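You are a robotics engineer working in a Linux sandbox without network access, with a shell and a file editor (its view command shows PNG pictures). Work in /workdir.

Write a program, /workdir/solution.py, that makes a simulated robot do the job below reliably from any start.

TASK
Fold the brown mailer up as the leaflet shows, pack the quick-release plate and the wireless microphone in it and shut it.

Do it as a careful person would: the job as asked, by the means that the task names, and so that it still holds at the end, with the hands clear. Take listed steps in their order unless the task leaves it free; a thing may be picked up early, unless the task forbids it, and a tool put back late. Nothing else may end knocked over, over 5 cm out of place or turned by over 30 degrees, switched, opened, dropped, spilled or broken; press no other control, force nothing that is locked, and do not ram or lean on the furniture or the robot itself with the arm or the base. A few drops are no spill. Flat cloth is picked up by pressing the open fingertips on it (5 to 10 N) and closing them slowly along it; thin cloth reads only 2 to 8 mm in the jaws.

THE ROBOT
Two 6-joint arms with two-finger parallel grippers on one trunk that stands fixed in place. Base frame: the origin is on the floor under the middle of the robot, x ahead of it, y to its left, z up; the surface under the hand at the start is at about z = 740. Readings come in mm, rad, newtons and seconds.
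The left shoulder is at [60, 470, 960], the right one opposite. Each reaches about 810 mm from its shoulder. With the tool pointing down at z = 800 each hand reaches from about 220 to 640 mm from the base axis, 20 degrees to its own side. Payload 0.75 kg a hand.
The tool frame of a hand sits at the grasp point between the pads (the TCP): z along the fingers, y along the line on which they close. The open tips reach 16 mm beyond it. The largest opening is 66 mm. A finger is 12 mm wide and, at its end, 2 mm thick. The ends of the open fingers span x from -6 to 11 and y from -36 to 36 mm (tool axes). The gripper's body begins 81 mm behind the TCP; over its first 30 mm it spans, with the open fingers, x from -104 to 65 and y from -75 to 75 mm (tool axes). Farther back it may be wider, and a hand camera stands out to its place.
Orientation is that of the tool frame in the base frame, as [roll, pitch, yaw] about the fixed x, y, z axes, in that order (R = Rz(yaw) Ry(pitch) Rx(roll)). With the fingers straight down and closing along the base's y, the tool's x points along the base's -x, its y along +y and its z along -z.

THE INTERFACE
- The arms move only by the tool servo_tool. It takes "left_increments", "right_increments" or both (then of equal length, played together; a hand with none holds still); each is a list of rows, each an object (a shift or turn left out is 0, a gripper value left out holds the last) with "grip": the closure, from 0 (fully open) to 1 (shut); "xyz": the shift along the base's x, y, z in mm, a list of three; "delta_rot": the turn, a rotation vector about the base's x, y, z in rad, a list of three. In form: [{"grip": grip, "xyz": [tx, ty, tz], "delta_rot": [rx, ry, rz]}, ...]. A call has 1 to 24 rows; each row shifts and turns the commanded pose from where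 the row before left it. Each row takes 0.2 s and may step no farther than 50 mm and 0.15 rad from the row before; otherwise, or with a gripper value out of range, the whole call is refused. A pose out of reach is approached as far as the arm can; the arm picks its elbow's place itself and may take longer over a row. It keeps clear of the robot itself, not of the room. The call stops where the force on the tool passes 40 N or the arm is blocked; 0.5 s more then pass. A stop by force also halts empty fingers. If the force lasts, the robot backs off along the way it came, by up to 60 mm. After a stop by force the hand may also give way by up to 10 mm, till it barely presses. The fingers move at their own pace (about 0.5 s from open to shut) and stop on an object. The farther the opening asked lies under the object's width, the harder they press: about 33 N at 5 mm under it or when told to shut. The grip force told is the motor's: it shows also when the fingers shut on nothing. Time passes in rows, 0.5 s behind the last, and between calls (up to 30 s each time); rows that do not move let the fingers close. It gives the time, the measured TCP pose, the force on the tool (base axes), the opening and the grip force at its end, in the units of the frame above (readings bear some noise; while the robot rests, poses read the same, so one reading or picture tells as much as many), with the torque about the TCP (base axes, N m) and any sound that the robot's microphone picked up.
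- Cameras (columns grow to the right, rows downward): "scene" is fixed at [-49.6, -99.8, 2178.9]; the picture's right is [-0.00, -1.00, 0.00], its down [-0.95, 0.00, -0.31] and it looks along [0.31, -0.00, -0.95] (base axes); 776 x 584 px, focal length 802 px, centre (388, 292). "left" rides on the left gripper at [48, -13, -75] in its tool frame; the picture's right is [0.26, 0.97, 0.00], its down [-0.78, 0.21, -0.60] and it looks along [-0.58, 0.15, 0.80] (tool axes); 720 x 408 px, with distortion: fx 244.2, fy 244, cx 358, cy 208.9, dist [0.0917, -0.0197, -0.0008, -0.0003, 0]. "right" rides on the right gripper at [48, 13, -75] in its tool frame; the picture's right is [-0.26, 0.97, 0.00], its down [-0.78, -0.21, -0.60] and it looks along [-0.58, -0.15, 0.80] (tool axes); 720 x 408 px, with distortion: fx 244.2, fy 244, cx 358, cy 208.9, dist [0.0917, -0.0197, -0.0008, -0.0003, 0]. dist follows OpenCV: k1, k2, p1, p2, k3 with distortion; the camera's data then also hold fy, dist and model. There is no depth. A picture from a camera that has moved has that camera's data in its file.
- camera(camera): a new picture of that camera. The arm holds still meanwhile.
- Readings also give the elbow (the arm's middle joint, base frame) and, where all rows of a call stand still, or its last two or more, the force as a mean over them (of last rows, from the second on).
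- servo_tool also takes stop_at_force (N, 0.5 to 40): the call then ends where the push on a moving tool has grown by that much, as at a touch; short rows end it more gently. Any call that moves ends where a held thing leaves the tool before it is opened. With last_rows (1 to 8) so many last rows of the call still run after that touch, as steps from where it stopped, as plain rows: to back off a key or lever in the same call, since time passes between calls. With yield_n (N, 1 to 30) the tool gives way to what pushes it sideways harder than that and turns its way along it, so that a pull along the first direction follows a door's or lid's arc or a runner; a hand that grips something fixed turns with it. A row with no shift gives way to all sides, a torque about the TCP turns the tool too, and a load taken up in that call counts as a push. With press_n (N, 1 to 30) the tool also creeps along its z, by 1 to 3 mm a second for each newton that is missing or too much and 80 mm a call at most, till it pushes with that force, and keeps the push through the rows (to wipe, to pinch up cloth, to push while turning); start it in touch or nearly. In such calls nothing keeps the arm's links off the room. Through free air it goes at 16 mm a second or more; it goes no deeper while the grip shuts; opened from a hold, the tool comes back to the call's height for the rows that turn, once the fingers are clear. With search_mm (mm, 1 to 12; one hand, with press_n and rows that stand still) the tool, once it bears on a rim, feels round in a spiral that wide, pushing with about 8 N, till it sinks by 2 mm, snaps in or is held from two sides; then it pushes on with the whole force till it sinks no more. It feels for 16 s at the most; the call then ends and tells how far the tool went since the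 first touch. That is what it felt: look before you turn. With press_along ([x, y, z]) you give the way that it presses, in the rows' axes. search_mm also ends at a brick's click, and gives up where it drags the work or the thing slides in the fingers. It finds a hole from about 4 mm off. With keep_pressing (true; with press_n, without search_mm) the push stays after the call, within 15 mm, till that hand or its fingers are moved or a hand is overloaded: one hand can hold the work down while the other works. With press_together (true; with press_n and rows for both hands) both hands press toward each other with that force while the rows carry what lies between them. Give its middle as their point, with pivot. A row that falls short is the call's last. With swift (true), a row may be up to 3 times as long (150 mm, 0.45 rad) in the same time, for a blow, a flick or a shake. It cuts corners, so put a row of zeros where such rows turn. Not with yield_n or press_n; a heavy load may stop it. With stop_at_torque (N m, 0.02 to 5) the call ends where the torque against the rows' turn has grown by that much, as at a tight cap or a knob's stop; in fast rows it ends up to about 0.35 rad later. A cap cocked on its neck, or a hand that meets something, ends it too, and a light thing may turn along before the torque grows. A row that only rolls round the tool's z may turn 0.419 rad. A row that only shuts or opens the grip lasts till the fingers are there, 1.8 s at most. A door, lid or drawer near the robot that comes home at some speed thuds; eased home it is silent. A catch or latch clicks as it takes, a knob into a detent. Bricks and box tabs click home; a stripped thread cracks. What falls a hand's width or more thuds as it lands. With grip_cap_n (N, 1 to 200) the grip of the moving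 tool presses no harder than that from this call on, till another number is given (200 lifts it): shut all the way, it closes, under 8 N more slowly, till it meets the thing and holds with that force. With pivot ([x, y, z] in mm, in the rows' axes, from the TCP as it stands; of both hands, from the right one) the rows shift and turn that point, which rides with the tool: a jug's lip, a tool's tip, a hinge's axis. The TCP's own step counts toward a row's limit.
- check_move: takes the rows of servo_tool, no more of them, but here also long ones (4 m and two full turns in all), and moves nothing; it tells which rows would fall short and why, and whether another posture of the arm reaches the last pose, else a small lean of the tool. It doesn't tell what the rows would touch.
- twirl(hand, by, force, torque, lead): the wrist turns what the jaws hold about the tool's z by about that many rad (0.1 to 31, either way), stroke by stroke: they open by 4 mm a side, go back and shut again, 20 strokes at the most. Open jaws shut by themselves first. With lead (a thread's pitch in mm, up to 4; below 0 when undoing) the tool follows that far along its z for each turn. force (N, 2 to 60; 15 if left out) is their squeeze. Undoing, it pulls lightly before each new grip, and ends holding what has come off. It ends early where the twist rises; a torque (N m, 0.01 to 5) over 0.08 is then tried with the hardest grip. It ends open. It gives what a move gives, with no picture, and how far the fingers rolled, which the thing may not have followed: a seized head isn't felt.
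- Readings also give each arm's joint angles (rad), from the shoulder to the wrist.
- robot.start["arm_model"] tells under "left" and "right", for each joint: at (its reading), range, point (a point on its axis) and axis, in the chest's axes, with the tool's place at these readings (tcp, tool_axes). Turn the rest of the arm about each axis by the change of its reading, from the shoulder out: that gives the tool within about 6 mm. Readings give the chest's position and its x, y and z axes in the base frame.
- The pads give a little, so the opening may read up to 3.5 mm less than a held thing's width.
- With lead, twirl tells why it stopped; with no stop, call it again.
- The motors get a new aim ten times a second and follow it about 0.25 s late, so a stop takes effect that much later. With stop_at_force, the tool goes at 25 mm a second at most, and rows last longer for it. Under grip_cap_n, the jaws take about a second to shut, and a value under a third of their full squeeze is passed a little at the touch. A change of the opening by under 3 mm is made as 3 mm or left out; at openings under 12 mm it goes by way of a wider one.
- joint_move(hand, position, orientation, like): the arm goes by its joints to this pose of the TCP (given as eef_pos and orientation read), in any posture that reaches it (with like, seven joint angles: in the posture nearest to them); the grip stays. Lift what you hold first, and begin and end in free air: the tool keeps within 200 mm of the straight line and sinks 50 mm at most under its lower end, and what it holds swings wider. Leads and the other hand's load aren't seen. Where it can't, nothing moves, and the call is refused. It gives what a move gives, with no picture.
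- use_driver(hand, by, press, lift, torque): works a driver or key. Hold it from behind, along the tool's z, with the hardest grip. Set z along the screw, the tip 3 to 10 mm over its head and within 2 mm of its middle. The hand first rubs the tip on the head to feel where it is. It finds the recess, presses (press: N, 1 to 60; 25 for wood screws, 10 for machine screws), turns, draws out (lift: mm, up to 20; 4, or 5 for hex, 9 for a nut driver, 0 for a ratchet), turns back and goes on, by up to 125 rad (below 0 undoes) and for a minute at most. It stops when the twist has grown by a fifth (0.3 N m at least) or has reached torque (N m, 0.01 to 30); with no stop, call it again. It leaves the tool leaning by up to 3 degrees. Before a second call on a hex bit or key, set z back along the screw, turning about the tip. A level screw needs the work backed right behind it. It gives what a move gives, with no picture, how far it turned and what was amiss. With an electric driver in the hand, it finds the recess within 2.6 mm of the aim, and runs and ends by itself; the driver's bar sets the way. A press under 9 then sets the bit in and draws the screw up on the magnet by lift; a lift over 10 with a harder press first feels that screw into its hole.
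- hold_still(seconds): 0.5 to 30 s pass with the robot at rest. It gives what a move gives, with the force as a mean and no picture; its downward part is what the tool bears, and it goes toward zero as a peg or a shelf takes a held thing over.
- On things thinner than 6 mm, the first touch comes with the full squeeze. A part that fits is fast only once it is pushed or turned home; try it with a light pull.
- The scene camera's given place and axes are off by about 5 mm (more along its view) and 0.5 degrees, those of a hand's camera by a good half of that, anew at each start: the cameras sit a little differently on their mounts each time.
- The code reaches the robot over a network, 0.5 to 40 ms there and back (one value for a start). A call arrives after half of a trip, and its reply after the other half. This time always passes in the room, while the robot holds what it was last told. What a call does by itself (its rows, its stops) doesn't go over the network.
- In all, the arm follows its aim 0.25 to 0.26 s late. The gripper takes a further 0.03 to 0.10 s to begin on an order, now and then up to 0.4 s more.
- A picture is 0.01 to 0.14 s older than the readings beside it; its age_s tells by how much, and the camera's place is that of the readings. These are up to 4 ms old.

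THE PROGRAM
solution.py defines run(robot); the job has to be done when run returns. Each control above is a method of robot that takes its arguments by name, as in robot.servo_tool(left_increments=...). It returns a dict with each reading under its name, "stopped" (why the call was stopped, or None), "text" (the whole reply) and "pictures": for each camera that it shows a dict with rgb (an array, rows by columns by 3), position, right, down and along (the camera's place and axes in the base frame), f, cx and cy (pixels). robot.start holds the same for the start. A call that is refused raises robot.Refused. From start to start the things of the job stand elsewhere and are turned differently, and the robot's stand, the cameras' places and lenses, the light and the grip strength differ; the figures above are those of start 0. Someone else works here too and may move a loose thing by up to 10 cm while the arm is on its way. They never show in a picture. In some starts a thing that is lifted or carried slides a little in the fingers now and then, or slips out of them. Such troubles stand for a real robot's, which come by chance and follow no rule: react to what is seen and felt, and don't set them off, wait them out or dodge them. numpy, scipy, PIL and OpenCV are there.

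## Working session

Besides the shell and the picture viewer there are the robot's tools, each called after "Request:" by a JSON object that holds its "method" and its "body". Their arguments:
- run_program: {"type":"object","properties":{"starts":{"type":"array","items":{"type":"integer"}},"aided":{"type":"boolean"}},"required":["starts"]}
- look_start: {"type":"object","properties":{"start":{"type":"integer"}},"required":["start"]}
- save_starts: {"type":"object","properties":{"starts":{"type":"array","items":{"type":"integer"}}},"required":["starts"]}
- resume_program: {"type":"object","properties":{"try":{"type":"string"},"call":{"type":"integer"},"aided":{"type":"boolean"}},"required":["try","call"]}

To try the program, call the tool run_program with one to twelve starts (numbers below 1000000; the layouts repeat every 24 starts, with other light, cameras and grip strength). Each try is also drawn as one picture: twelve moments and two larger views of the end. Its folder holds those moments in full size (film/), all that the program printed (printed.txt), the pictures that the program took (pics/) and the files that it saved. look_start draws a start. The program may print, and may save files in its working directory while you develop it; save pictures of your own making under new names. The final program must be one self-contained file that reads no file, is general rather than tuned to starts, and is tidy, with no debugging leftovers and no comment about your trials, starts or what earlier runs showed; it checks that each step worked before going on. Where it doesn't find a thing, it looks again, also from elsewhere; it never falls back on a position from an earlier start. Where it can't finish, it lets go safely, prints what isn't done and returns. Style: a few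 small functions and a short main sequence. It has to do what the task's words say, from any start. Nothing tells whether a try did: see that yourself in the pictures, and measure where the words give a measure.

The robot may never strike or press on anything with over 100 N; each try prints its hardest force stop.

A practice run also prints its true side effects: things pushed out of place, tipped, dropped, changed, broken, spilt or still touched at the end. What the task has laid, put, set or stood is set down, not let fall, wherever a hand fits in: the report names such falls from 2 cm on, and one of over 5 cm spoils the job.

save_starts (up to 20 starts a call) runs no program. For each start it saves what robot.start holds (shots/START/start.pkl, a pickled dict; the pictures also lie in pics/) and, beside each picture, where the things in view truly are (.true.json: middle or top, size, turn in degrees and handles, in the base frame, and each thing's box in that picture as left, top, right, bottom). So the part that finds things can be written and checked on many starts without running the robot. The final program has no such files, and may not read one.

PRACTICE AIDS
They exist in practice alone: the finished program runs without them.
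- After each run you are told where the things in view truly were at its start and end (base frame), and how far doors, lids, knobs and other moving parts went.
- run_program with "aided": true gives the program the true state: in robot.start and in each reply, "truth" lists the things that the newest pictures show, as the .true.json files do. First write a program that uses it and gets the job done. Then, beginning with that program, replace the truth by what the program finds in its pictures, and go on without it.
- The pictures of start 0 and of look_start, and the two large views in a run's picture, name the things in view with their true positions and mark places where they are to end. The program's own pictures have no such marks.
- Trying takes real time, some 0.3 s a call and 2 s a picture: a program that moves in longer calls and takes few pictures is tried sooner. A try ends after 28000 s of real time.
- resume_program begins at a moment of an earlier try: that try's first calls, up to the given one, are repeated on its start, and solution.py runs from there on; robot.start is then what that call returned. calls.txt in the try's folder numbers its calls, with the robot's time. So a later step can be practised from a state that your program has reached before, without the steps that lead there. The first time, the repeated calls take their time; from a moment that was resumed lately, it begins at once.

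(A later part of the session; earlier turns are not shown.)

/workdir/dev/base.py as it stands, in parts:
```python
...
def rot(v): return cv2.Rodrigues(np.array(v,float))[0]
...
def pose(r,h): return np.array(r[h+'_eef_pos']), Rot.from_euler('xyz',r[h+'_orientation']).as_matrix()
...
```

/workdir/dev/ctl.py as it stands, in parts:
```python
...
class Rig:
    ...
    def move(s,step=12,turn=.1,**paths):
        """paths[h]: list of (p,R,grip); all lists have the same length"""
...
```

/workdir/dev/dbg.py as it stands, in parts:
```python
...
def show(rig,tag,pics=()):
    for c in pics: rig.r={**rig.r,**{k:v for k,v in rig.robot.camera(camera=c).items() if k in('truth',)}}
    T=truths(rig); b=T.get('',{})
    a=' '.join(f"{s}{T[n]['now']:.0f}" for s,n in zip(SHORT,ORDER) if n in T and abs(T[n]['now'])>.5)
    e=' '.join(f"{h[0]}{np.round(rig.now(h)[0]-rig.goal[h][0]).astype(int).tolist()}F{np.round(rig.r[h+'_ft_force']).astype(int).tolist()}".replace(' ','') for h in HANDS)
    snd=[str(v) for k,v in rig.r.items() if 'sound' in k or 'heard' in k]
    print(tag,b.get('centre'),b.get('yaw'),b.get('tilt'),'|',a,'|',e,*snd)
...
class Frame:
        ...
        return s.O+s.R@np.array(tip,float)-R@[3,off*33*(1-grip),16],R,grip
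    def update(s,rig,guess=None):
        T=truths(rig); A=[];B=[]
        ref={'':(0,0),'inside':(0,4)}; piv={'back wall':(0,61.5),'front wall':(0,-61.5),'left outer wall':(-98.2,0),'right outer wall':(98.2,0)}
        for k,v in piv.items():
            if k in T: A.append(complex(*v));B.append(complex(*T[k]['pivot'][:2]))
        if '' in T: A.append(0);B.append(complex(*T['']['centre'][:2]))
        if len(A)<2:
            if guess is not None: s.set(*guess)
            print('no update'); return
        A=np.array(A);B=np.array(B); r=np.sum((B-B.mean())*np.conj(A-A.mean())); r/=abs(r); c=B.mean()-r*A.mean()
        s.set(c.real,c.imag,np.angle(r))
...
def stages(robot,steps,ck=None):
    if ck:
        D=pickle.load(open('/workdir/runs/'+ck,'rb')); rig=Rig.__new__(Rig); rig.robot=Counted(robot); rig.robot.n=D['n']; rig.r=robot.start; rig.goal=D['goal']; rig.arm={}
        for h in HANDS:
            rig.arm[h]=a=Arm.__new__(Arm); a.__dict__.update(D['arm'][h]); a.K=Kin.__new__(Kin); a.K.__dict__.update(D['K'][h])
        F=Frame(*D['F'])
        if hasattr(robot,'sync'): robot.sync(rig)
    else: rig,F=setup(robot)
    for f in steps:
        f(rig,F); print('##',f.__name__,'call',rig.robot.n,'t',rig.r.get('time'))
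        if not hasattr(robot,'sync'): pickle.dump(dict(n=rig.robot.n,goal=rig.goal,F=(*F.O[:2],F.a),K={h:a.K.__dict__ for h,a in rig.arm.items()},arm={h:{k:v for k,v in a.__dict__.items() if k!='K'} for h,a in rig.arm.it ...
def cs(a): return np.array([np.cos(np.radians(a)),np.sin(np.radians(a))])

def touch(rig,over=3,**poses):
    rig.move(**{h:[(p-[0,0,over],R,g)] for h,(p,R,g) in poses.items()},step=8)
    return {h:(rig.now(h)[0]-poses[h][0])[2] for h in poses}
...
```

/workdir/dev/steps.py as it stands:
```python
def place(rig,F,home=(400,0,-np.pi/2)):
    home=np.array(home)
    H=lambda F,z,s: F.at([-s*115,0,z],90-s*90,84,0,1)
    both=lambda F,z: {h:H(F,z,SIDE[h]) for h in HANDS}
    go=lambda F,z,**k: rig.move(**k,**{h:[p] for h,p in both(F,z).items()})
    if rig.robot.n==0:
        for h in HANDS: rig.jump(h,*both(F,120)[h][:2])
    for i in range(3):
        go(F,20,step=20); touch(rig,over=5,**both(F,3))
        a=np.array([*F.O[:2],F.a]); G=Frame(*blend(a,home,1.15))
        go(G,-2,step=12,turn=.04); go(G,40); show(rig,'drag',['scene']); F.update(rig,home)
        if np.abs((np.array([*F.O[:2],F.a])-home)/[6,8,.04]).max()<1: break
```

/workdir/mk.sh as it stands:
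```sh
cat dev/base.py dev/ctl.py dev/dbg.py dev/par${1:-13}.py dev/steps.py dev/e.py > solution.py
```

```bash
cd /workdir
python3 - <<'E'
s=open('dev/dbg.py').read()
s=s.replace("    def update(s,rig","""    def pose(s,tip,az,tilt=0,nod=0,dummy=1,grip=1):
        d=np.r_[cs(az),0]; l=np.r_[cs(az+90),0]
        R=s.R@rot(-np.radians(tilt)*l)@rot(-np.radians(nod)*d)@np.c_[-dummy*l,-dummy*d,[0,0,-1]]
        return s.O+s.R@np.array(tip,float)-R@[4,dummy*33*(1-grip),16],R,grip
    def update(s,rig""")
open('dev/dbg.py','w').write(s)
E
cat > dev/e.py <<'E'
def front(rig,F):
    H=lambda z,u=-20,v=45: F.pose([u,v,z],0,4,0,1)
    W=lambda v,z,u=28,nod=0,tilt=12: F.pose([u,v,z],90,tilt,nod,1,0)
    rig.move(left=[H(40,-100),H(20)],right=[W(-100,80,120),W(-132,25)],step=20); touch(rig,left=H(3),over=5)
    dz=touch(rig,right=W(-132,1))['right']+1; show(rig,('touch',dz))
    rig.move(right=[W(-132,dz-1),W(-119,dz-.5)],step=4); show(rig,'in')
    def arc(th,r,**k): return W(-61.5-r*cs(th)[0],dz*max(0,1-th/90)+1.5+r*cs(th)[1],**k)
    for ths,r in(((5,12,20,30),56),((40,50,60),54)):
        rig.move(right=[arc(t,r) for t in ths],step=8); show(rig,ths[-1],['scene'] if ths[-1] in(30,170) else [])
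    for ths,r in(((75,90),52),((110,130),50),((145,160),48),((170,),48)):
        rig.move(right=[arc(t,r,u=70,nod=-30) for t in ths],step=8); show(rig,ths[-1],['scene'] if ths[-1] in(30,170) else [])
    rig.move(right=[arc(t,50,u=70,nod=-30) for t in (150,120,90,60,45)]); show(rig,'back',['scene','right','left'])
def run(robot): stages(robot,[front],'020_start13/place.pkl')
E
sh mk.sh; python3 mock.py
```

```text
Traceback (most recent call last):
  File "/workdir/mock.py", line 44, in <module>
    m=Mock(int(sys.argv[1]) if len(sys.argv)>1 else 13); G=runpy.run_path('solution.py'); G['run'].__globals__['show']=m.show; G['run'](m); print('time',round(m.t),'calls',m.n)
                                                                                                                               ~~~~~~~~^^^
  File "solution.py", line 180, in run
    def run(robot): stages(robot,[front],'020_start13/place.pkl')
                    ~~~~~~^^^^^^^^^^^^^^^^^^^^^^^^^^^^^^^^^^^^^^^
  File "solution.py", line 137, in stages
    D=pickle.load(open('/workdir/runs/'+ck,'rb')); rig=Rig.__new__(Rig); rig.robot=Counted(robot); rig.robot.n=D['n']; rig.r=robot.start; rig.goal=D['goal']; rig.arm={}
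                  ~~~~^^^^^^^^^^^^^^^^^^^^^^^^^^
FileNotFoundError: [Errno 2] No such file or directory: '/workdir/runs/020_start13/place.pkl'
```

Request:
{"method": "resume_program", "body": {"try": "020_start13", "call": 7, "aided": true}}

```text
start 13: the program crashed; ended at 11 s after 0 calls; force stops 0; side effects: none; picture: runs/021_start13/film.png
truly, at the start (base frame, mm): brown mailer middle [287.0, -17.0, 741.0], turned -85.0 degrees; quick-release plate middle [507.0, 217.0, 748.0], turned 1.0 degrees; brown mailer inside top [291.0, -17.0, 743.0], turned -85.0 degrees; wireless microphone middle [451.0, -298.0, 749.0], turned 132.0 degrees; brown mailer left back ear middle [367.0, 113.0, 741.0], turned to 0.0 degrees (shut 90.0, open 0.0); brown mailer left lid wing middle [461.0, 110.0, 741.0], turned to 0.0 degrees (shut 90.0, open 0.0); brown mailer left wall top middle [272.0, 147.0, 741.0], turned to 0.0 degrees (shut 90.0, open 0.0); brown mailer left inner wall middle [269.0, 181.0, 741.0], turned to 0.0 degrees (shut 90.0, open 0.0); brown mailer left outer wall middle [275.0, 112.0, 741.0], turned to 0.0 degrees (shut 90.0, open 0.0); brown mailer back wall middle [380.0, -9.0, 741.0], turned to -0.0 degrees (shut 90.0, open 0.0); brown mailer lid middle [470.0, 0.0, 741.0], turned to -0.0 degrees (shut 90.0, open 0.0); brown mailer left front ear middle [184.0, 97.0, 741.0], turned to -0.0 degrees (shut 90.0, open 0.0); brown mailer tuck flap middle [558.0, 7.0, 741.0], turned to -0.0 degrees (shut 90.0, open 0.0); brown mailer right inner wall middle [305.0, -215.0, 741.0], turned to 0.0 degrees (shut 90.0, open 0.0); brown mailer right wall top middle [302.0, -181.0, 741.0], turned to 0.0 degrees (shut 90.0, open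 0.0); brown mailer right outer wall middle [298.0, -147.0, 741.0], turned to 0.0 degrees (shut 90.0, open 0.0)
truly, at the end (base frame, mm): brown mailer middle [403.0, -1.0, 742.0], turned -89.0 degrees; quick-release plate middle [507.0, 217.0, 748.0], turned 1.0 degrees; brown mailer inside top [407.0, -1.0, 743.0], turned -89.0 degrees; wireless microphone middle [451.0, -298.0, 749.0], turned 132.0 degrees; brown mailer left outer wall middle [401.0, 129.0, 742.0], turned to 0.0 degrees (shut 90.0, open 0.0); brown mailer right outer wall middle [405.0, -131.0, 742.0], turned to -0.0 degrees (shut 90.0, open 0.0); brown mailer left wall top middle [401.0, 163.0, 742.0], turned to 0.5 degrees (shut 90.0, open 0.0); brown mailer right wall top middle [405.0, -166.0, 742.0], turned to 0.5 degrees (shut 90.0, open 0.0); brown mailer left back ear middle [493.0, 122.0, 742.0], turned to 0.1 degrees (shut 90.0, open 0.0); brown mailer right back ear middle [496.0, -123.0, 742.0], turned to 0.1 degrees (shut 90.0, open 0.0); brown mailer left inner wall middle [401.0, 198.0, 742.0], turned to 0.0 degrees (shut 90.0, open 0.0); brown mailer right inner wall middle [405.0, -201.0, 742.0], turned to -0.0 degrees (shut 90.0, open 0.0); brown mailer right front ear middle [313.0, -125.0, 742.0], turned to 0.1 degrees (shut 90.0, open 0.0); brown mailer left front ear middle [310.0, 120.0, 742.0], turned to 0.1 degrees (shut 90.0, open 0.0); brown mailer back wall middle [496.0, 0.0, 742.0], turned to -0.0 degrees (shut 90.0, open 0.0); brown mailer front wall middle [310.0, -3.0, 742.0], turned to 0.1 degrees (shut 90.0, open 0.0)
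truly, parts that move: brown mailer left back ear turns from 90 (shut) to 0 (open) degrees: 0 at the start, 0 to 0.1 on the way, 0.1 at the end; brown mailer left lid wing turns from 90 (shut) to 0 (open) degrees: 0 at the start, 0 to 0 on the way, 0 at the end; brown mailer left wall top turns from 90 (shut) to 0 (open) degrees: 0 at the start, 0 to 0.5 on the way, 0.5 at the end; brown mailer left inner wall turns from 90 (shut) to 0 (open) degrees: 0 at the start, 0 to 0 on the way, 0 at the end; brown mailer left outer wall turns from 90 (shut) to 0 (open) degrees: 0 at the start, 0 to 0 on the way, 0 at the end; brown mailer back wall turns from 90 (shut) to 0 (open) degrees: -0 at the start, -0 to -0 on the way, -0 at the end; brown mailer lid turns from 90 (shut) to 0 (open) degrees: -0 at the start, -0 to -0 on the way, -0 at the end; brown mailer left front ear turns from 90 (shut) to 0 (open) degrees: -0 at the start, -0 to 0.1 on the way, 0.1 at the end
Traceback (most recent call last):
  File "solution.py", line 180, in run
    def run(robot): stages(robot,[front],'020_start13/place.pkl')
                    ~~~~~~^^^^^^^^^^^^^^^^^^^^^^^^^^^^^^^^^^^^^^^
  File "solution.py", line 137, in stages
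    D=pickle.load(open('/workdir/runs/'+ck,'rb')); rig=Rig.__new__(Rig); rig.robot=Counted(robot); rig.robot.n=D['n']; rig.r=robot.start; rig.goal=D['goal']; rig.arm={}
                  ~~~~^^^^^^^^^^^^^^^^^^^^^^^^^^
FileNotFoundError: [Errno 2] No such file or directory: '/workdir/runs/020_start13/place.pkl'
```

```bash
cd /workdir && ls runs/020_start13 *.pkl; cat runs/020_start13/calls.txt | head -9; ls -la runs/016_start13
```

```text
L.pkl
S.pkl

runs/020_start13:
calls.txt
film
film.png
pics
printed.txt
solution.py
1 1.7 s joint_move
2 3.5 s joint_move
3 5.1 s servo_tool
4 6.3 s servo_tool
5 9.4 s servo_tool
6 10.7 s servo_tool
7 10.8 s camera
8 15.9 s servo_tool
9 17.0 s servo_tool
total 1120
drwxr-xr-x  4 agent agent    4096 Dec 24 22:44 .
drwxr-xr-x 22 agent agent    4096 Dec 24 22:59 ..
-rw-r--r--  1 agent agent    2795 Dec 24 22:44 L.pkl
-rw-r--r--  1 agent agent     265 Jan  1  1970 calls.txt
drwxr-xr-x  2 agent agent    4096 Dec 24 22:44 film
-rw-r--r--  1 agent agent 1106917 Jan  1  1970 film.png
drwxr-xr-x  2 agent agent    4096 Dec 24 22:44 pics
-rw-r--r--  1 agent agent       0 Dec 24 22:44 printed.txt
-rw-r--r--  1 agent agent    8734 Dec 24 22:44 solution.py
```

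```bash
cd /workdir && sed -i "s/hasattr(robot,'sync')/type(robot).__name__=='Mock'/g" dev/dbg.py && sed -i "s/^def run.*/def run(robot): stages(robot,[place,front])/" dev/e.py && sh mk.sh && python3 mock.py
```

```text
  jump left [ 1.02  0.33  1.76  0.02  0.98 -0.51] 0.0 wrist [ 275.  116. 1075.]
  jump right [ 0.92  0.29  1.82  0.07  0.99 -0.77] 0.0 wrist [ 304. -151. 1076.]
no update
## place call 6 t 10.8
in {'hands': 13}
30 {'hands': 6}
60 {'hands': 6}
90 {'hands': 4, 'J5r': 17}
130 {'hands': 20, 'J5r': 19}
160 {'J5r': 20}
170 {'J5r': 20}
back {'hands': 17, 'J5r': 14}
## front call 17 t 32.9
time 33 calls 17
```

```bash
cd /workdir && sed -i "s/u=-20,v=45/u=-28,v=50/; s/u=28,nod=0/u=30,nod=-5/" dev/e.py && sh mk.sh && python3 mock.py | tail -9
```

```text
no update
## place call 6 t 10.8
90 {'hands': 19, 'J5r': 17}
130 {'J5r': 19}
160 {'J5r': 20}
170 {'J5r': 20}
back {'J5r': 14}
## front call 17 t 32.9
time 33 calls 17
```

Request:
{"method": "run_program", "body": {"starts": [13], "aided": true}}

```text
start 13: the program ran to its end; ended at 33 s after 23 calls; force stops 0; side effects: return box is still touched; picture: runs/022_start13/film.png
truly, at the start (base frame, mm): brown mailer middle [287.0, -17.0, 741.0], turned -85.0 degrees; quick-release plate middle [507.0, 217.0, 748.0], turned 1.0 degrees; brown mailer inside top [291.0, -17.0, 743.0], turned -85.0 degrees; wireless microphone middle [451.0, -298.0, 749.0], turned 132.0 degrees; brown mailer left back ear middle [367.0, 113.0, 741.0], turned to 0.0 degrees (shut 90.0, open 0.0); brown mailer left lid wing middle [461.0, 110.0, 741.0], turned to 0.0 degrees (shut 90.0, open 0.0); brown mailer left wall top middle [272.0, 147.0, 741.0], turned to 0.0 degrees (shut 90.0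, open 0.0); brown mailer left inner wall middle [269.0, 181.0, 741.0], turned to 0.0 degrees (shut 90.0, open 0.0); brown mailer left outer wall middle [275.0, 112.0, 741.0], turned to 0.0 degrees (shut 90.0, open 0.0); brown mailer back wall middle [380.0, -9.0, 741.0], turned to -0.0 degrees (shut 90.0, open 0.0); brown mailer lid middle [470.0, 0.0, 741.0], turned to -0.0 degrees (shut 90.0, open 0.0); brown mailer left front ear middle [184.0, 97.0, 741.0], turned to -0.0 degrees (shut 90.0, open 0.0); brown mailer tuck flap middle [558.0, 7.0, 741.0], turned to -0.0 degrees (shut 90.0, open 0.0); brown mailer right inner wall middle [305.0, -215.0, 741.0], turned to 0.0 degrees (shut 90.0, open 0.0); brown mailer right wall top middle [302.0, -181.0, 741.0], turned to 0.0 degrees (shut 90.0, open 0.0); brown mailer right outer wall middle [298.0, -147.0, 741.0], turned to 0.0 degrees (shut 90.0, open 0.0)
truly, at the end (base frame, mm): brown mailer middle [405.0, -4.0, 741.0], turned -88.0 degrees; quick-release plate middle [507.0, 217.0, 748.0], turned 1.0 degrees; brown mailer inside top [409.0, -4.0, 743.0], turned -88.0 degrees; wireless microphone middle [451.0, -298.0, 749.0], turned 132.0 degrees; brown mailer back wall middle [498.0, -1.0, 741.0], turned to 0.0 degrees (shut 90.0, open 0.0); brown mailer right front ear middle [316.0, -129.0, 742.0], turned to 0.1 degrees (shut 90.0, open 0.0); brown mailer front wall middle [312.0, -6.0, 742.0], turned to 0.6 degrees (shut 90.0, open 0.0); brown mailer left back ear middle [493.0, 121.0, 742.0], turned to 0.1 degrees (shut 90.0, open 0.0); brown mailer right outer wall middle [408.0, -134.0, 742.0], turned to 0.0 degrees (shut 90.0, open 0.0); brown mailer left outer wall middle [401.0, 126.0, 742.0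], turned to 0.0 degrees (shut 90.0, open 0.0); brown mailer right wall top middle [409.0, -169.0, 742.0], turned to 0.4 degrees (shut 90.0, open 0.0); brown mailer lid middle [589.0, 1.0, 741.0], turned to -0.0 degrees (shut 90.0, open 0.0); brown mailer left wall top middle [400.0, 161.0, 742.0], turned to 0.4 degrees (shut 90.0, open 0.0); brown mailer left lid wing middle [587.0, 112.0, 742.0], turned to 0.1 degrees (shut 90.0, open 0.0); brown mailer right inner wall middle [410.0, -203.0, 742.0], turned to -0.0 degrees (shut 90.0, open 0.0); brown mailer right back ear middle [500.0, -124.0, 742.0], turned to 0.1 degrees (shut 90.0, open 0.0)
truly, parts that move: brown mailer left back ear turns from 90 (shut) to 0 (open) degrees: 0 at the start, 0 to 0.1 on the way, 0.1 at the end; brown mailer left lid wing turns from 90 (shut) to 0 (open) degrees: 0 at the start, 0 to 0.1 on the way, 0.1 at the end; brown mailer left wall top turns from 90 (shut) to 0 (open) degrees: 0 at the start, 0 to 0.4 on the way, 0.4 at the end; brown mailer left inner wall turns from 90 (shut) to 0 (open) degrees: 0 at the start, 0 to 0 on the way, -0 at the end; brown mailer left outer wall turns from 90 (shut) to 0 (open) degrees: 0 at the start, 0 to 0 on the way, 0 at the end; brown mailer back wall turns from 90 (shut) to 0 (open) degrees: -0 at the start, -0 to -0 on the way, 0 at the end; brown mailer lid turns from 90 (shut) to 0 (open) degrees: -0 at the start, -0 to -0 on the way, -0 at the end; brown mailer left front ear turns from 90 (shut) to 0 (open) degrees: -0 at the start, -0 to 0.1 on the way, 0.1 at the end
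drag [402.0, -1.0, 742.0] -89.0 0 |  | l[2,-1,2]F[-1,0,-6] r[2,0,1]F[-2,-2,-6]
## place call 7 t 10.7
('touch', np.float64(-0.7175824754183395)) [403.0, -2.0, 741.0] -89.0 0 |  | l[0,1,4]F[-14,17,10] r[-1,-1,1]F[-2,-4,12]
in [403.0, -2.0, 741.0] -89.0 0 |  | l[0,0,4]F[-12,14,9] r[-4,2,0]F[-10,-13,7]
30 [405.0, -3.0, 741.0] -88.0 0 | F1 | l[1,0,4]F[-10,12,9] r[0,1,1]F[-2,-2,-7]
60 [405.0, -3.0, 741.0] -88.0 0 | F1 | l[1,0,4]F[-9,11,9] r[0,1,1]F[-5,-8,-2]
90 [405.0, -4.0, 741.0] -88.0 0 | F1 | l[1,-1,4]F[-7,9,9] r[0,-1,-1]F[-9,-6,2]
130 [405.0, -4.0, 741.0] -88.0 0 | F1 | l[1,-1,4]F[-6,8,10] r[0,-1,-3]F[-10,-8,3]
160 [405.0, -4.0, 741.0] -88.0 0 | F1 | l[1,-1,4]F[-7,8,9] r[-1,0,-2]F[-8,-7,4]
170 [405.0, -4.0, 741.0] -88.0 0 | F1 | l[1,-1,4]F[-7,8,10] r[0,0,-1]F[-8,-5,5]
back [405.0, -4.0, 741.0] -88.0 0 | F1 | l[1,-1,4]F[-5,7,9] r[-1,-1,-1]F[3,1,4]
## front call 23 t 33.0
```

```bash
cd /workdir && python3 - <<'E'
s=open('dev/e.py').read()
s=s.replace("""W(-119,dz-.5)],step=4); show(rig,'in')
""","""W(-119,dz-.5)],step=4); show(rig,'in')
    for v in (-114,-109): rig.move(right=[W(v,dz-.5)],step=4); show(rig,v)
""")
s=s.replace("(((5,12,20,30),56),((40,50,60),54))","(((3,),47),((7,),47),((12,),47),((20,),47),((30,),47),((40,50,60),50))")
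s=s.replace("stages(robot,[place,front])","stages(robot,[front],'022_start13/place.pkl')")
open('dev/e.py','w').write(s)
E
sh mk.sh && python3 mock.py | tail -3
```

```text
back {'J5r': 14}
## front call 24 t 25.9
time 26 calls 18
```

Request:
{"method": "resume_program", "body": {"try": "022_start13", "call": 7, "aided": true}}

```text
start 13: the program ran to its end; ended at 38 s after 22 calls; force stops 0; side effects: return box is still touched; picture: runs/023_start13/film.png
truly, at the start (base frame, mm): brown mailer middle [287.0, -17.0, 741.0], turned -85.0 degrees; quick-release plate middle [507.0, 217.0, 748.0], turned 1.0 degrees; brown mailer inside top [291.0, -17.0, 743.0], turned -85.0 degrees; wireless microphone middle [451.0, -298.0, 749.0], turned 132.0 degrees; brown mailer left back ear middle [367.0, 113.0, 741.0], turned to 0.0 degrees (shut 90.0, open 0.0); brown mailer left lid wing middle [461.0, 110.0, 741.0], turned to 0.0 degrees (shut 90.0, open 0.0); brown mailer left wall top middle [272.0, 147.0, 741.0], turned to 0.0 degrees (shut 90.0, open 0.0); brown mailer left inner wall middle [269.0, 181.0, 741.0], turned to 0.0 degrees (shut 90.0, open 0.0); brown mailer left outer wall middle [275.0, 112.0, 741.0], turned to 0.0 degrees (shut 90.0, open 0.0); brown mailer back wall middle [380.0, -9.0, 741.0], turned to -0.0 degrees (shut 90.0, open 0.0); brown mailer lid middle [470.0, 0.0, 741.0], turned to -0.0 degrees (shut 90.0, open 0.0); brown mailer left front ear middle [184.0, 97.0, 741.0], turned to -0.0 degrees (shut 90.0, open 0.0); brown mailer tuck flap middle [558.0, 7.0, 741.0], turned to -0.0 degrees (shut 90.0, open 0.0); brown mailer right inner wall middle [305.0, -215.0, 741.0], turned to 0.0 degrees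 (shut 90.0, open 0.0); brown mailer right wall top middle [302.0, -181.0, 741.0], turned to 0.0 degrees (shut 90.0, open 0.0); brown mailer right outer wall middle [298.0, -147.0, 741.0], turned to 0.0 degrees (shut 90.0, open 0.0)
truly, at the end (base frame, mm): brown mailer middle [419.0, -2.0, 741.0], turned -84.0 degrees; quick-release plate middle [507.0, 217.0, 748.0], turned 1.0 degrees; brown mailer inside top [423.0, -2.0, 743.0], turned -84.0 degrees; wireless microphone middle [451.0, -298.0, 749.0], turned 132.0 degrees; brown mailer back wall middle [511.0, 7.0, 741.0], turned to 0.0 degrees (shut 90.0, open 0.0); brown mailer right front ear middle [339.0, -133.0, 742.0], turned to 0.0 degrees (shut 90.0, open 0.0); brown mailer front wall middle [326.0, -11.0, 742.0], turned to -0.0 degrees (shut 90.0, open 0.0); brown mailer left back ear middle [498.0, 129.0, 742.0], turned to 0.1 degrees (shut 90.0, open 0.0); brown mailer left outer wall middle [406.0, 127.0, 742.0], turned to 0.2 degrees (shut 90.0, open 0.0); brown mailer right outer wall middle [431.0, -132.0, 742.0], turned to 0.1 degrees (shut 90.0, open 0.0); brown mailer lid middle [602.0, 16.0, 741.0], turned to -0.0 degrees (shut 90.0, open 0.0); brown mailer left wall top middle [402.0, 162.0, 742.0], turned to 0.3 degrees (shut 90.0, open 0.0); brown mailer right wall top middle [435.0, -166.0, 742.0], turned to 0.4 degrees (shut 90.0, open 0.0); brown mailer right back ear middle [522.0, -115.0, 742.0], turned to 0.2 degrees (shut 90.0, open 0.0); brown mailer left lid wing middle [592.0, 126.0, 742.0], turned to 0.1 degrees (shut 90.0, open 0.0); brown mailer left front ear middle [315.0, 110.0, 742.0], turned to 0.1 degrees (shut 90.0, open 0.0)
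truly, parts that move: brown mailer left back ear turns from 90 (shut) to 0 (open) degrees: 0 at the start, 0 to 0.1 on the way, 0.1 at the end; brown mailer left lid wing turns from 90 (shut) to 0 (open) degrees: 0 at the start, 0 to 0.1 on the way, 0.1 at the end; brown mailer left wall top turns from 90 (shut) to 0 (open) degrees: 0 at the start, 0 to 0.4 on the way, 0.3 at the end; brown mailer left inner wall turns from 90 (shut) to 0 (open) degrees: 0 at the start, 0 to 0 on the way, -0 at the end; brown mailer left outer wall turns from 90 (shut) to 0 (open) degrees: 0 at the start, 0 to 0.9 on the way, 0.2 at the end; brown mailer back wall turns from 90 (shut) to 0 (open) degrees: -0 at the start, -0 to 7 on the way, 0 at the end; brown mailer lid turns from 90 (shut) to 0 (open) degrees: -0 at the start, -0 to -0 on the way, -0 at the end; brown mailer left front ear turns from 90 (shut) to 0 (open) degrees: -0 at the start, -0 to 0.1 on the way, 0.1 at the end
('touch', np.float64(-0.7964197638270889)) [404.0, -3.0, 741.0] -89.0 0 |  | l[0,-2,4]F[9,-10,12] r[-1,-1,1]F[-2,-1,13]
in [404.0, -3.0, 741.0] -89.0 0 |  | l[0,-2,4]F[7,-8,12] r[-4,2,0]F[-8,-13,3]
-114 [404.0, -3.0, 741.0] -89.0 0 |  | l[0,-2,4]F[7,-7,12] r[-8,3,1]F[-13,-14,8]
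-109 [406.0, -3.0, 741.0] -90.0 0 |  | l[2,-2,4]F[7,-5,9] r[-12,4,0]F[-16,-16,12]
3 [408.0, -3.0, 742.0] -89.0 0 | F1 | l[3,-1,4]F[6,-4,3] r[-9,2,-4]F[-7,-5,-7]
7 [409.0, -2.0, 742.0] -89.0 0 | F3 | l[4,-1,4]F[6,-4,8] r[-8,2,-5]F[-4,1,-8]
12 [409.0, -2.0, 742.0] -89.0 0 | F5 | l[4,-1,4]F[5,-4,8] r[-9,2,-5]F[-6,-1,-8]
20 [410.0, -3.0, 743.0] -88.0 1 | F7 B2 | l[4,-1,5]F[6,-3,11] r[-10,2,-6]F[-8,-4,-9]
30 [410.0, -3.0, 745.0] -88.0 3 | F8 B3 | l[5,-1,5]F[6,-3,10] r[-12,2,-8]F[-10,-4,-9]
60 [417.0, 1.0, 749.0] -87.0 7 | F14 B7 lo1 ro1 | l[11,3,7]F[8,-2,11] r[-17,3,-9]F[-16,-10,-4]
90 [419.0, -2.0, 741.0] -84.0 0 |  | l[8,2,4]F[6,0,8] r[-1,-1,-2]F[-8,-7,2]
130 [419.0, -2.0, 741.0] -84.0 0 |  | l[8,2,4]F[5,-2,7] r[0,-1,-1]F[-10,-7,3]
160 [419.0, -2.0, 741.0] -84.0 0 |  | l[8,2,4]F[5,-1,8] r[1,1,-1]F[-9,-6,5]
170 [419.0, -2.0, 741.0] -84.0 0 |  | l[8,2,4]F[5,0,6] r[0,0,-2]F[-8,-7,4]
back [419.0, -2.0, 741.0] -84.0 0 |  | l[8,2,4]F[5,0,8] r[-2,-1,-2]F[2,2,4]
## front call 29 t 37.5
```

```bash
cd /workdir
cat > dev/e.py <<'E'
def front(rig,F):
    H=lambda z,u=-25,v=10: F.pose([u,v,z],90,0,20,1,1)
    W=lambda v,z,u=25,nod=-25,tilt=12: F.pose([u,v,z],90,tilt,nod,1,0)
    rig.move(left=[H(40,-100),H(20)],right=[W(-100,80,120),W(-132,25)],step=20,turn=.14); touch(rig,left=H(3),over=10)
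    dz=touch(rig,right=W(-132,3))['right']+3; show(rig,('touch',dz))
    rig.move(right=[W(-132,dz-1),W(-110,dz-.5)],step=6); show(rig,'in')
    def arc(th,r,**k): return W(-61.5-r*cs(th)[0],dz*max(0,1-th/90)+1.5+r*cs(th)[1],**k)
    for ths,r in(((5,12,20),49),((30,40),50),((50,60),50)):
        rig.move(right=[arc(t,r) for t in ths],step=8); show(rig,ths[-1],['scene'] if ths[-1] in(40,170) else [])
    for ths,r in(((75,90),50),((110,130),50),((145,160),48),((170,),48)):
        rig.move(right=[arc(t,r,u=65,nod=-30) for t in ths],step=8); show(rig,ths[-1],['scene'] if ths[-1] in(30,170) else [])
    rig.move(right=[arc(t,50,u=65,nod=-30) for t in (150,120,90,60,45)]); show(rig,'back',['scene','right','left'])
def run(robot): stages(robot,[front],'022_start13/place.pkl')
E
sh mk.sh && python3 mock.py
```

```text
('touch', np.float64(-6.859161640914067)) {'J5r': 13}
in {'J5r': 12}
20 {'hands': 13, 'J5r': 14}
40 {'hands': 9, 'J5r': 16}
60 {'hands': 7, 'J5r': 19}
90 {'hands': 7, 'J5r': 17}
130 {'J5r': 19}
back {'J5r': 15}
## front call 20 t 23.900000000000002
time 24 calls 14
```

```bash
cd /workdir && sed -i 's/nod=-25,tilt=12: F.pose(\[u,v,z\],90,tilt,nod,1,0)/nod=-15,tilt=12: F.pose([u,v,z],90,tilt,nod,-1,0)/; s/u=65,nod=-30/u=50/g; s/u=25,nod/u=30,nod/; s/F.pose(\[u,v,z\],90,0,20,1,1)/F.pose([u,v,z],90,0,25,1,1)/' dev/e.py && sh mk.sh && python3 mock.py
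```

```text
60 {'hands': 18}
90 {'hands': 19}
160 {'hands': 20}
170 {'hands': 17}
back {'hands': 15}
## front call 20 t 23.500000000000004
time 24 calls 14
```

Request:
{"method": "resume_program", "body": {"try": "022_start13", "call": 7, "aided": true}}

```text
start 13: the program ran to its end; ended at 36 s after 18 calls; force stops 0; side effects: return box is still touched; picture: runs/024_start13/film.png
truly, at the start (base frame, mm): brown mailer middle [287.0, -17.0, 741.0], turned -85.0 degrees; quick-release plate middle [507.0, 217.0, 748.0], turned 1.0 degrees; brown mailer inside top [291.0, -17.0, 743.0], turned -85.0 degrees; wireless microphone middle [451.0, -298.0, 749.0], turned 132.0 degrees; brown mailer left back ear middle [367.0, 113.0, 741.0], turned to 0.0 degrees (shut 90.0, open 0.0); brown mailer left lid wing middle [461.0, 110.0, 741.0], turned to 0.0 degrees (shut 90.0, open 0.0); brown mailer left wall top middle [272.0, 147.0, 741.0], turned to 0.0 degrees (shut 90.0, open 0.0); brown mailer left inner wall middle [269.0, 181.0, 741.0], turned to 0.0 degrees (shut 90.0, open 0.0); brown mailer left outer wall middle [275.0, 112.0, 741.0], turned to 0.0 degrees (shut 90.0, open 0.0); brown mailer back wall middle [380.0, -9.0, 741.0], turned to -0.0 degrees (shut 90.0, open 0.0); brown mailer lid middle [470.0, 0.0, 741.0], turned to -0.0 degrees (shut 90.0, open 0.0); brown mailer left front ear middle [184.0, 97.0, 741.0], turned to -0.0 degrees (shut 90.0, open 0.0); brown mailer tuck flap middle [558.0, 7.0, 741.0], turned to -0.0 degrees (shut 90.0, open 0.0); brown mailer right inner wall middle [305.0, -215.0, 741.0], turned to 0.0 degrees (shut 90.0, open 0.0); brown mailer right wall top middle [302.0, -181.0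, 741.0], turned to 0.0 degrees (shut 90.0, open 0.0); brown mailer right outer wall middle [298.0, -147.0, 741.0], turned to 0.0 degrees (shut 90.0, open 0.0)
truly, at the end (base frame, mm): brown mailer middle [410.0, -7.0, 741.0], turned -88.0 degrees; quick-release plate middle [507.0, 217.0, 748.0], turned 1.0 degrees; brown mailer inside top [414.0, -7.0, 743.0], turned -88.0 degrees; wireless microphone middle [451.0, -298.0, 749.0], turned 132.0 degrees; brown mailer front wall middle [317.0, -10.0, 742.0], turned to 0.0 degrees (shut 90.0, open 0.0); brown mailer right front ear middle [323.0, -132.0, 742.0], turned to 0.1 degrees (shut 90.0, open 0.0); brown mailer back wall middle [503.0, -3.0, 741.0], turned to 0.0 degrees (shut 90.0, open 0.0); brown mailer left outer wall middle [405.0, 123.0, 742.0], turned to 0.1 degrees (shut 90.0, open 0.0); brown mailer right outer wall middle [415.0, -137.0, 742.0], turned to 0.1 degrees (shut 90.0, open 0.0); brown mailer left back ear middle [497.0, 119.0, 742.0], turned to 0.1 degrees (shut 90.0, open 0.0); brown mailer left wall top middle [404.0, 158.0, 742.0], turned to 0.4 degrees (shut 90.0, open 0.0); brown mailer left front ear middle [314.0, 112.0, 742.0], turned to 0.1 degrees (shut 90.0, open 0.0); brown mailer right wall top middle [416.0, -171.0, 742.0], turned to 0.4 degrees (shut 90.0, open 0.0); brown mailer left inner wall middle [403.0, 192.0, 742.0], turned to -0.0 degrees (shut 90.0, open 0.0); brown mailer right inner wall middle [417.0, -206.0, 742.0], turned to -0.0 degrees (shut 90.0, open 0.0); brown mailer right back ear middle [506.0, -126.0, 742.0], turned to 0.2 degrees (shut 90.0, open 0.0)
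truly, parts that move: brown mailer left back ear turns from 90 (shut) to 0 (open) degrees: 0 at the start, 0 to 0.1 on the way, 0.1 at the end; brown mailer left lid wing turns from 90 (shut) to 0 (open) degrees: 0 at the start, 0 to 0.1 on the way, 0.1 at the end; brown mailer left wall top turns from 90 (shut) to 0 (open) degrees: 0 at the start, 0 to 0.4 on the way, 0.4 at the end; brown mailer left inner wall turns from 90 (shut) to 0 (open) degrees: 0 at the start, 0 to 0 on the way, -0 at the end; brown mailer left outer wall turns from 90 (shut) to 0 (open) degrees: 0 at the start, 0 to 0.1 on the way, 0.1 at the end; brown mailer back wall turns from 90 (shut) to 0 (open) degrees: -0 at the start, -0 to -0 on the way, 0 at the end; brown mailer lid turns from 90 (shut) to 0 (open) degrees: -0 at the start, -0 to -0 on the way, -0 at the end; brown mailer left front ear turns from 90 (shut) to 0 (open) degrees: -0 at the start, -0 to 0.1 on the way, 0.1 at the end
('touch', np.float64(0.5819455925961847)) [405.0, -5.0, 741.0] -89.0 0 |  | l[4,-6,12]F[-8,10,15] r[1,1,1]F[-3,-8,7]
in [407.0, -6.0, 741.0] -89.0 0 |  | l[5,-6,12]F[-6,8,11] r[-9,3,0]F[-17,-15,12]
20 [410.0, -6.0, 741.0] -88.0 0 |  | l[7,-7,12]F[-5,7,12] r[0,2,-1]F[-2,-2,-6]
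40 [410.0, -6.0, 741.0] -88.0 0 |  | l[7,-7,12]F[-5,8,12] r[0,0,0]F[-1,-3,-7]
60 [410.0, -6.0, 741.0] -88.0 0 |  | l[7,-7,12]F[-5,8,13] r[1,0,-1]F[-3,-3,-5]
90 [410.0, -7.0, 741.0] -88.0 0 |  | l[7,-7,12]F[-5,7,13] r[1,0,-3]F[-8,-10,2]
130 [410.0, -7.0, 741.0] -88.0 0 |  | l[7,-7,12]F[-5,7,14] r[0,-2,-3]F[-9,-10,2]
160 [410.0, -7.0, 741.0] -88.0 0 |  | l[7,-7,12]F[-5,6,13] r[1,0,-2]F[-9,-9,4]
170 [410.0, -7.0, 741.0] -88.0 0 |  | l[7,-7,12]F[-4,6,13] r[1,-1,-2]F[-9,-10,4]
back [410.0, -7.0, 741.0] -88.0 0 |  | l[7,-7,12]F[-3,6,13] r[1,-2,-1]F[4,5,-2]
## front call 25 t 36.2
```

```bash
cd /workdir && cat > dev/e.py <<'E'
def front(rig,F):
    H=lambda z,u=-22,v=28: F.pose([u,v,z],0,0,0,1)
    W=lambda v,z,u=30,nod=-3,tilt=12: F.pose([u,v,z],90,tilt,nod,1,0)
    rig.move(left=[H(40,-100),H(20)],right=[W(-100,80,120),W(-132,25)],step=20,turn=.14); touch(rig,left=H(3),over=14)
    dz=touch(rig,right=W(-132,1))['right']+1; show(rig,('touch',dz))
    rig.move(right=[W(-132,dz-1),W(-109,dz-.5)],step=6); show(rig,'in')
    def arc(th,r,**k): return W(-61.5-r*cs(th)[0],dz*max(0,1-th/90)+1.5+r*cs(th)[1],**k)
    for t in (4,10,16,22,30,40,50,60):
        rig.move(right=[arc(t,47+t/20)],step=8); show(rig,t,['scene'] if t in(40,170) else [])
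    for ths,r in(((75,90),50),((110,130),50),((145,160),48),((170,),48)):
        rig.move(right=[arc(t,r,u=72,nod=-30) for t in ths],step=8); show(rig,ths[-1],['scene'] if ths[-1] in(30,170) else [])
    rig.move(right=[arc(t,50,u=72,nod=-30) for t in (150,120,90,60,45)]); show(rig,'back',['scene','right','left'])
def run(robot): stages(robot,[front],'022_start13/place.pkl')
E
sh mk.sh && python3 mock.py
```

```text
('touch', np.float64(-14.461641889648376)) {'hands': 12}
in {'hands': 9}
4 {'hands': 9}
10 {'hands': 3}
16 {'hands': 3}
22 {'hands': 3}
30 {'hands': 3}
40 {'hands': 0}
50 {'hands': -5}
60 {'hands': -6}
90 {'hands': -7, 'J5r': 17}
130 {'hands': 10, 'J5r': 19}
160 {'hands': 10}
170 {'hands': 11}
back {'hands': 9, 'J5r': 14}
## front call 24 t 24.099999999999998
time 24 calls 18
```

```bash
cd /workdir && sed -i 's/90,tilt,nod,1,0)/90,tilt,nod,1,.4)/; s/u=-22,v=28/u=-24,v=30/' dev/e.py && sh mk.sh && python3 mock.py
```

```text
('touch', np.float64(-13.070289078632982)) {'platr': 17}
in {'hands': 12, 'platr': 17}
4 {'hands': 12}
10 {'hands': 13}
16 {'hands': 13}
22 {'hands': 12}
30 {'hands': 10}
40 {'hands': 8}
50 {'hands': 10}
60 {'hands': 4}
90 {'hands': 1, 'J5r': 16}
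130 {'hands': 18, 'J5r': 18}
160 {'hands': 13, 'J5r': 19}
170 {'hands': 13, 'J5r': 19}
back {'hands': 13, 'J5r': 13}
## front call 24 t 24.099999999999998
time 24 calls 18
```

Request:
{"method": "resume_program", "body": {"try": "022_start13", "call": 7, "aided": true}}

```text
start 13: the program ran to its end; ended at 26 s after 13 calls; force stops 0; side effects: return box is still touched; picture: runs/025_start13/film.png
truly, at the start (base frame, mm): brown mailer middle [287.0, -17.0, 741.0], turned -85.0 degrees; quick-release plate middle [507.0, 217.0, 748.0], turned 1.0 degrees; brown mailer inside top [291.0, -17.0, 743.0], turned -85.0 degrees; wireless microphone middle [451.0, -298.0, 749.0], turned 132.0 degrees; brown mailer left back ear middle [367.0, 113.0, 741.0], turned to 0.0 degrees (shut 90.0, open 0.0); brown mailer left lid wing middle [461.0, 110.0, 741.0], turned to 0.0 degrees (shut 90.0, open 0.0); brown mailer left wall top middle [272.0, 147.0, 741.0], turned to 0.0 degrees (shut 90.0, open 0.0); brown mailer left inner wall middle [269.0, 181.0, 741.0], turned to 0.0 degrees (shut 90.0, open 0.0); brown mailer left outer wall middle [275.0, 112.0, 741.0], turned to 0.0 degrees (shut 90.0, open 0.0); brown mailer back wall middle [380.0, -9.0, 741.0], turned to -0.0 degrees (shut 90.0, open 0.0); brown mailer lid middle [470.0, 0.0, 741.0], turned to -0.0 degrees (shut 90.0, open 0.0); brown mailer left front ear middle [184.0, 97.0, 741.0], turned to -0.0 degrees (shut 90.0, open 0.0); brown mailer tuck flap middle [558.0, 7.0, 741.0], turned to -0.0 degrees (shut 90.0, open 0.0); brown mailer right inner wall middle [305.0, -215.0, 741.0], turned to 0.0 degrees (shut 90.0, open 0.0); brown mailer right wall top middle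 [302.0, -181.0, 741.0], turned to 0.0 degrees (shut 90.0, open 0.0); brown mailer right outer wall middle [298.0, -147.0, 741.0], turned to 0.0 degrees (shut 90.0, open 0.0)
truly, at the end (base frame, mm): brown mailer middle [409.0, -7.0, 741.0], turned -89.0 degrees; quick-release plate middle [507.0, 217.0, 748.0], turned 1.0 degrees; brown mailer inside top [413.0, -6.0, 743.0], turned -89.0 degrees; wireless microphone middle [451.0, -298.0, 749.0], turned 132.0 degrees; brown mailer front wall middle [317.0, -9.0, 741.0], turned to 0.0 degrees (shut 90.0, open 0.0); brown mailer back wall middle [503.0, -5.0, 741.0], turned to 0.0 degrees (shut 90.0, open 0.0); brown mailer left outer wall middle [406.0, 123.0, 742.0], turned to 0.1 degrees (shut 90.0, open 0.0); brown mailer left back ear middle [498.0, 118.0, 742.0], turned to 0.2 degrees (shut 90.0, open 0.0); brown mailer right front ear middle [320.0, -131.0, 742.0], turned to 0.1 degrees (shut 90.0, open 0.0); brown mailer left wall top middle [406.0, 158.0, 742.0], turned to 0.4 degrees (shut 90.0, open 0.0); brown mailer right outer wall middle [412.0, -137.0, 742.0], turned to 0.1 degrees (shut 90.0, open 0.0); brown mailer lid middle [594.0, -2.0, 742.0], turned to -0.0 degrees (shut 90.0, open 0.0); brown mailer left front ear middle [315.0, 114.0, 742.0], turned to 0.1 degrees (shut 90.0, open 0.0); brown mailer right back ear middle [504.0, -127.0, 742.0], turned to 0.2 degrees (shut 90.0, open 0.0); brown mailer left lid wing middle [592.0, 108.0, 742.0], turned to 0.1 degrees (shut 90.0, open 0.0); brown mailer left inner wall middle [405.0, 193.0, 742.0], turned to -0.0 degrees (shut 90.0, open 0.0)
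truly, parts that move: brown mailer left back ear turns from 90 (shut) to 0 (open) degrees: 0 at the start, 0 to 0.2 on the way, 0.2 at the end; brown mailer left lid wing turns from 90 (shut) to 0 (open) degrees: 0 at the start, 0 to 0.1 on the way, 0.1 at the end; brown mailer left wall top turns from 90 (shut) to 0 (open) degrees: 0 at the start, 0 to 0.4 on the way, 0.4 at the end; brown mailer left inner wall turns from 90 (shut) to 0 (open) degrees: 0 at the start, 0 to 0 on the way, -0 at the end; brown mailer left outer wall turns from 90 (shut) to 0 (open) degrees: 0 at the start, 0 to 0.1 on the way, 0.1 at the end; brown mailer back wall turns from 90 (shut) to 0 (open) degrees: -0 at the start, -0 to -0 on the way, 0 at the end; brown mailer lid turns from 90 (shut) to 0 (open) degrees: -0 at the start, -0 to -0 on the way, -0 at the end; brown mailer left front ear turns from 90 (shut) to 0 (open) degrees: -0 at the start, -0 to 0.1 on the way, 0.1 at the end
('touch', np.float64(-0.7215309419383402)) [406.0, -5.0, 741.0] -89.0 0 |  | l[4,-3,13]F[-13,17,17] r[-1,-1,1]F[-2,-7,9]
in [406.0, -6.0, 741.0] -89.0 0 |  | l[5,-4,13]F[-11,14,15] r[-10,2,0]F[-15,-17,11]
4 [408.0, -6.0, 741.0] -89.0 0 | F1 | l[6,-4,13]F[-7,12,14] r[-9,2,-4]F[-8,-4,-8]
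10 [409.0, -6.0, 741.0] -89.0 0 | F4 | l[7,-4,13]F[-7,12,13] r[-8,1,-5]F[-7,-3,-8]
16 [409.0, -6.0, 742.0] -89.0 0 | F8 | l[7,-4,13]F[-7,11,13] r[-8,1,-7]F[-8,-4,-9]
22 [409.0, -7.0, 741.0] -89.0 0 |  | l[7,-4,13]F[-7,11,14] r[1,0,0]F[-2,-3,-7]
30 [409.0, -7.0, 741.0] -89.0 0 |  | l[7,-4,13]F[-8,12,14] r[2,1,1]F[-1,-3,-7]
40 [409.0, -7.0, 741.0] -89.0 0 |  | l[7,-4,13]F[-7,11,14] r[1,1,1]F[-2,-2,-7]
50 [409.0, -7.0, 741.0] -89.0 0 |  | l[7,-4,13]F[-7,11,14] r[1,1,1]F[-2,-3,-7]
STOP None [('right hand out of reach, approached as far as the arm can', 'row 2 (row 2: the arm would meet the other arm; short by 4.0 mm and 0.0 rad)')]
```

```bash
cd /workdir && cat > dev/e.py <<'E'
def front(rig,F):
    H=lambda z,u=-30,v=30: F.pose([u,v,z],0,3,0,1)
    W=lambda v,z,u=32,nod=-3,tilt=12: F.pose([u,v,z],90,tilt,nod,1,.4)
    rig.move(left=[H(40,-100),H(20)],right=[W(-100,80,120),W(-132,25)],step=20,turn=.14); touch(rig,left=H(3),over=14)
    dz=touch(rig,right=W(-130,1))['right']+1; show(rig,('touch',dz))
    rig.move(right=[W(-130,dz-1),W(-98,dz-.5)],step=6); show(rig,'in')
    def arc(th,r,**k): return W(-55-r*cs(th)[0],dz*max(0,1-th/90)+1.5+(r+10*cs(th)[0])*cs(th)[1],**k)
    for t in (6,14,22,30,40,50):
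        rig.move(right=[arc(t,43+t/8)],step=8); show(rig,t,['scene'] if t in(40,170) else [])
    for ths,r in(((60,75,90),50),((110,130),50),((145,160),48),((170,),48)):
        rig.move(right=[arc(t,r,u=75,nod=-30) for t in ths],step=8); show(rig,ths[-1],['scene'] if ths[-1] in(30,170) else [])
    rig.move(right=[arc(t,50,u=75,nod=-30) for t in (150,120,90,60,45)]); show(rig,'back',['scene','right','left'])
def run(robot): stages(robot,[front],'022_start13/place.pkl')
E
sh mk.sh && python3 mock.py
```

```text
30 {'hands': 17}
40 {'hands': 16}
50 {'hands': 14}
90 {'hands': 14, 'J5r': 15}
130 {'J5r': 18}
160 {'J5r': 19}
170 {'J5r': 19}
back {'J5r': 14}
## front call 22 t 23.700000000000003
time 24 calls 16
```

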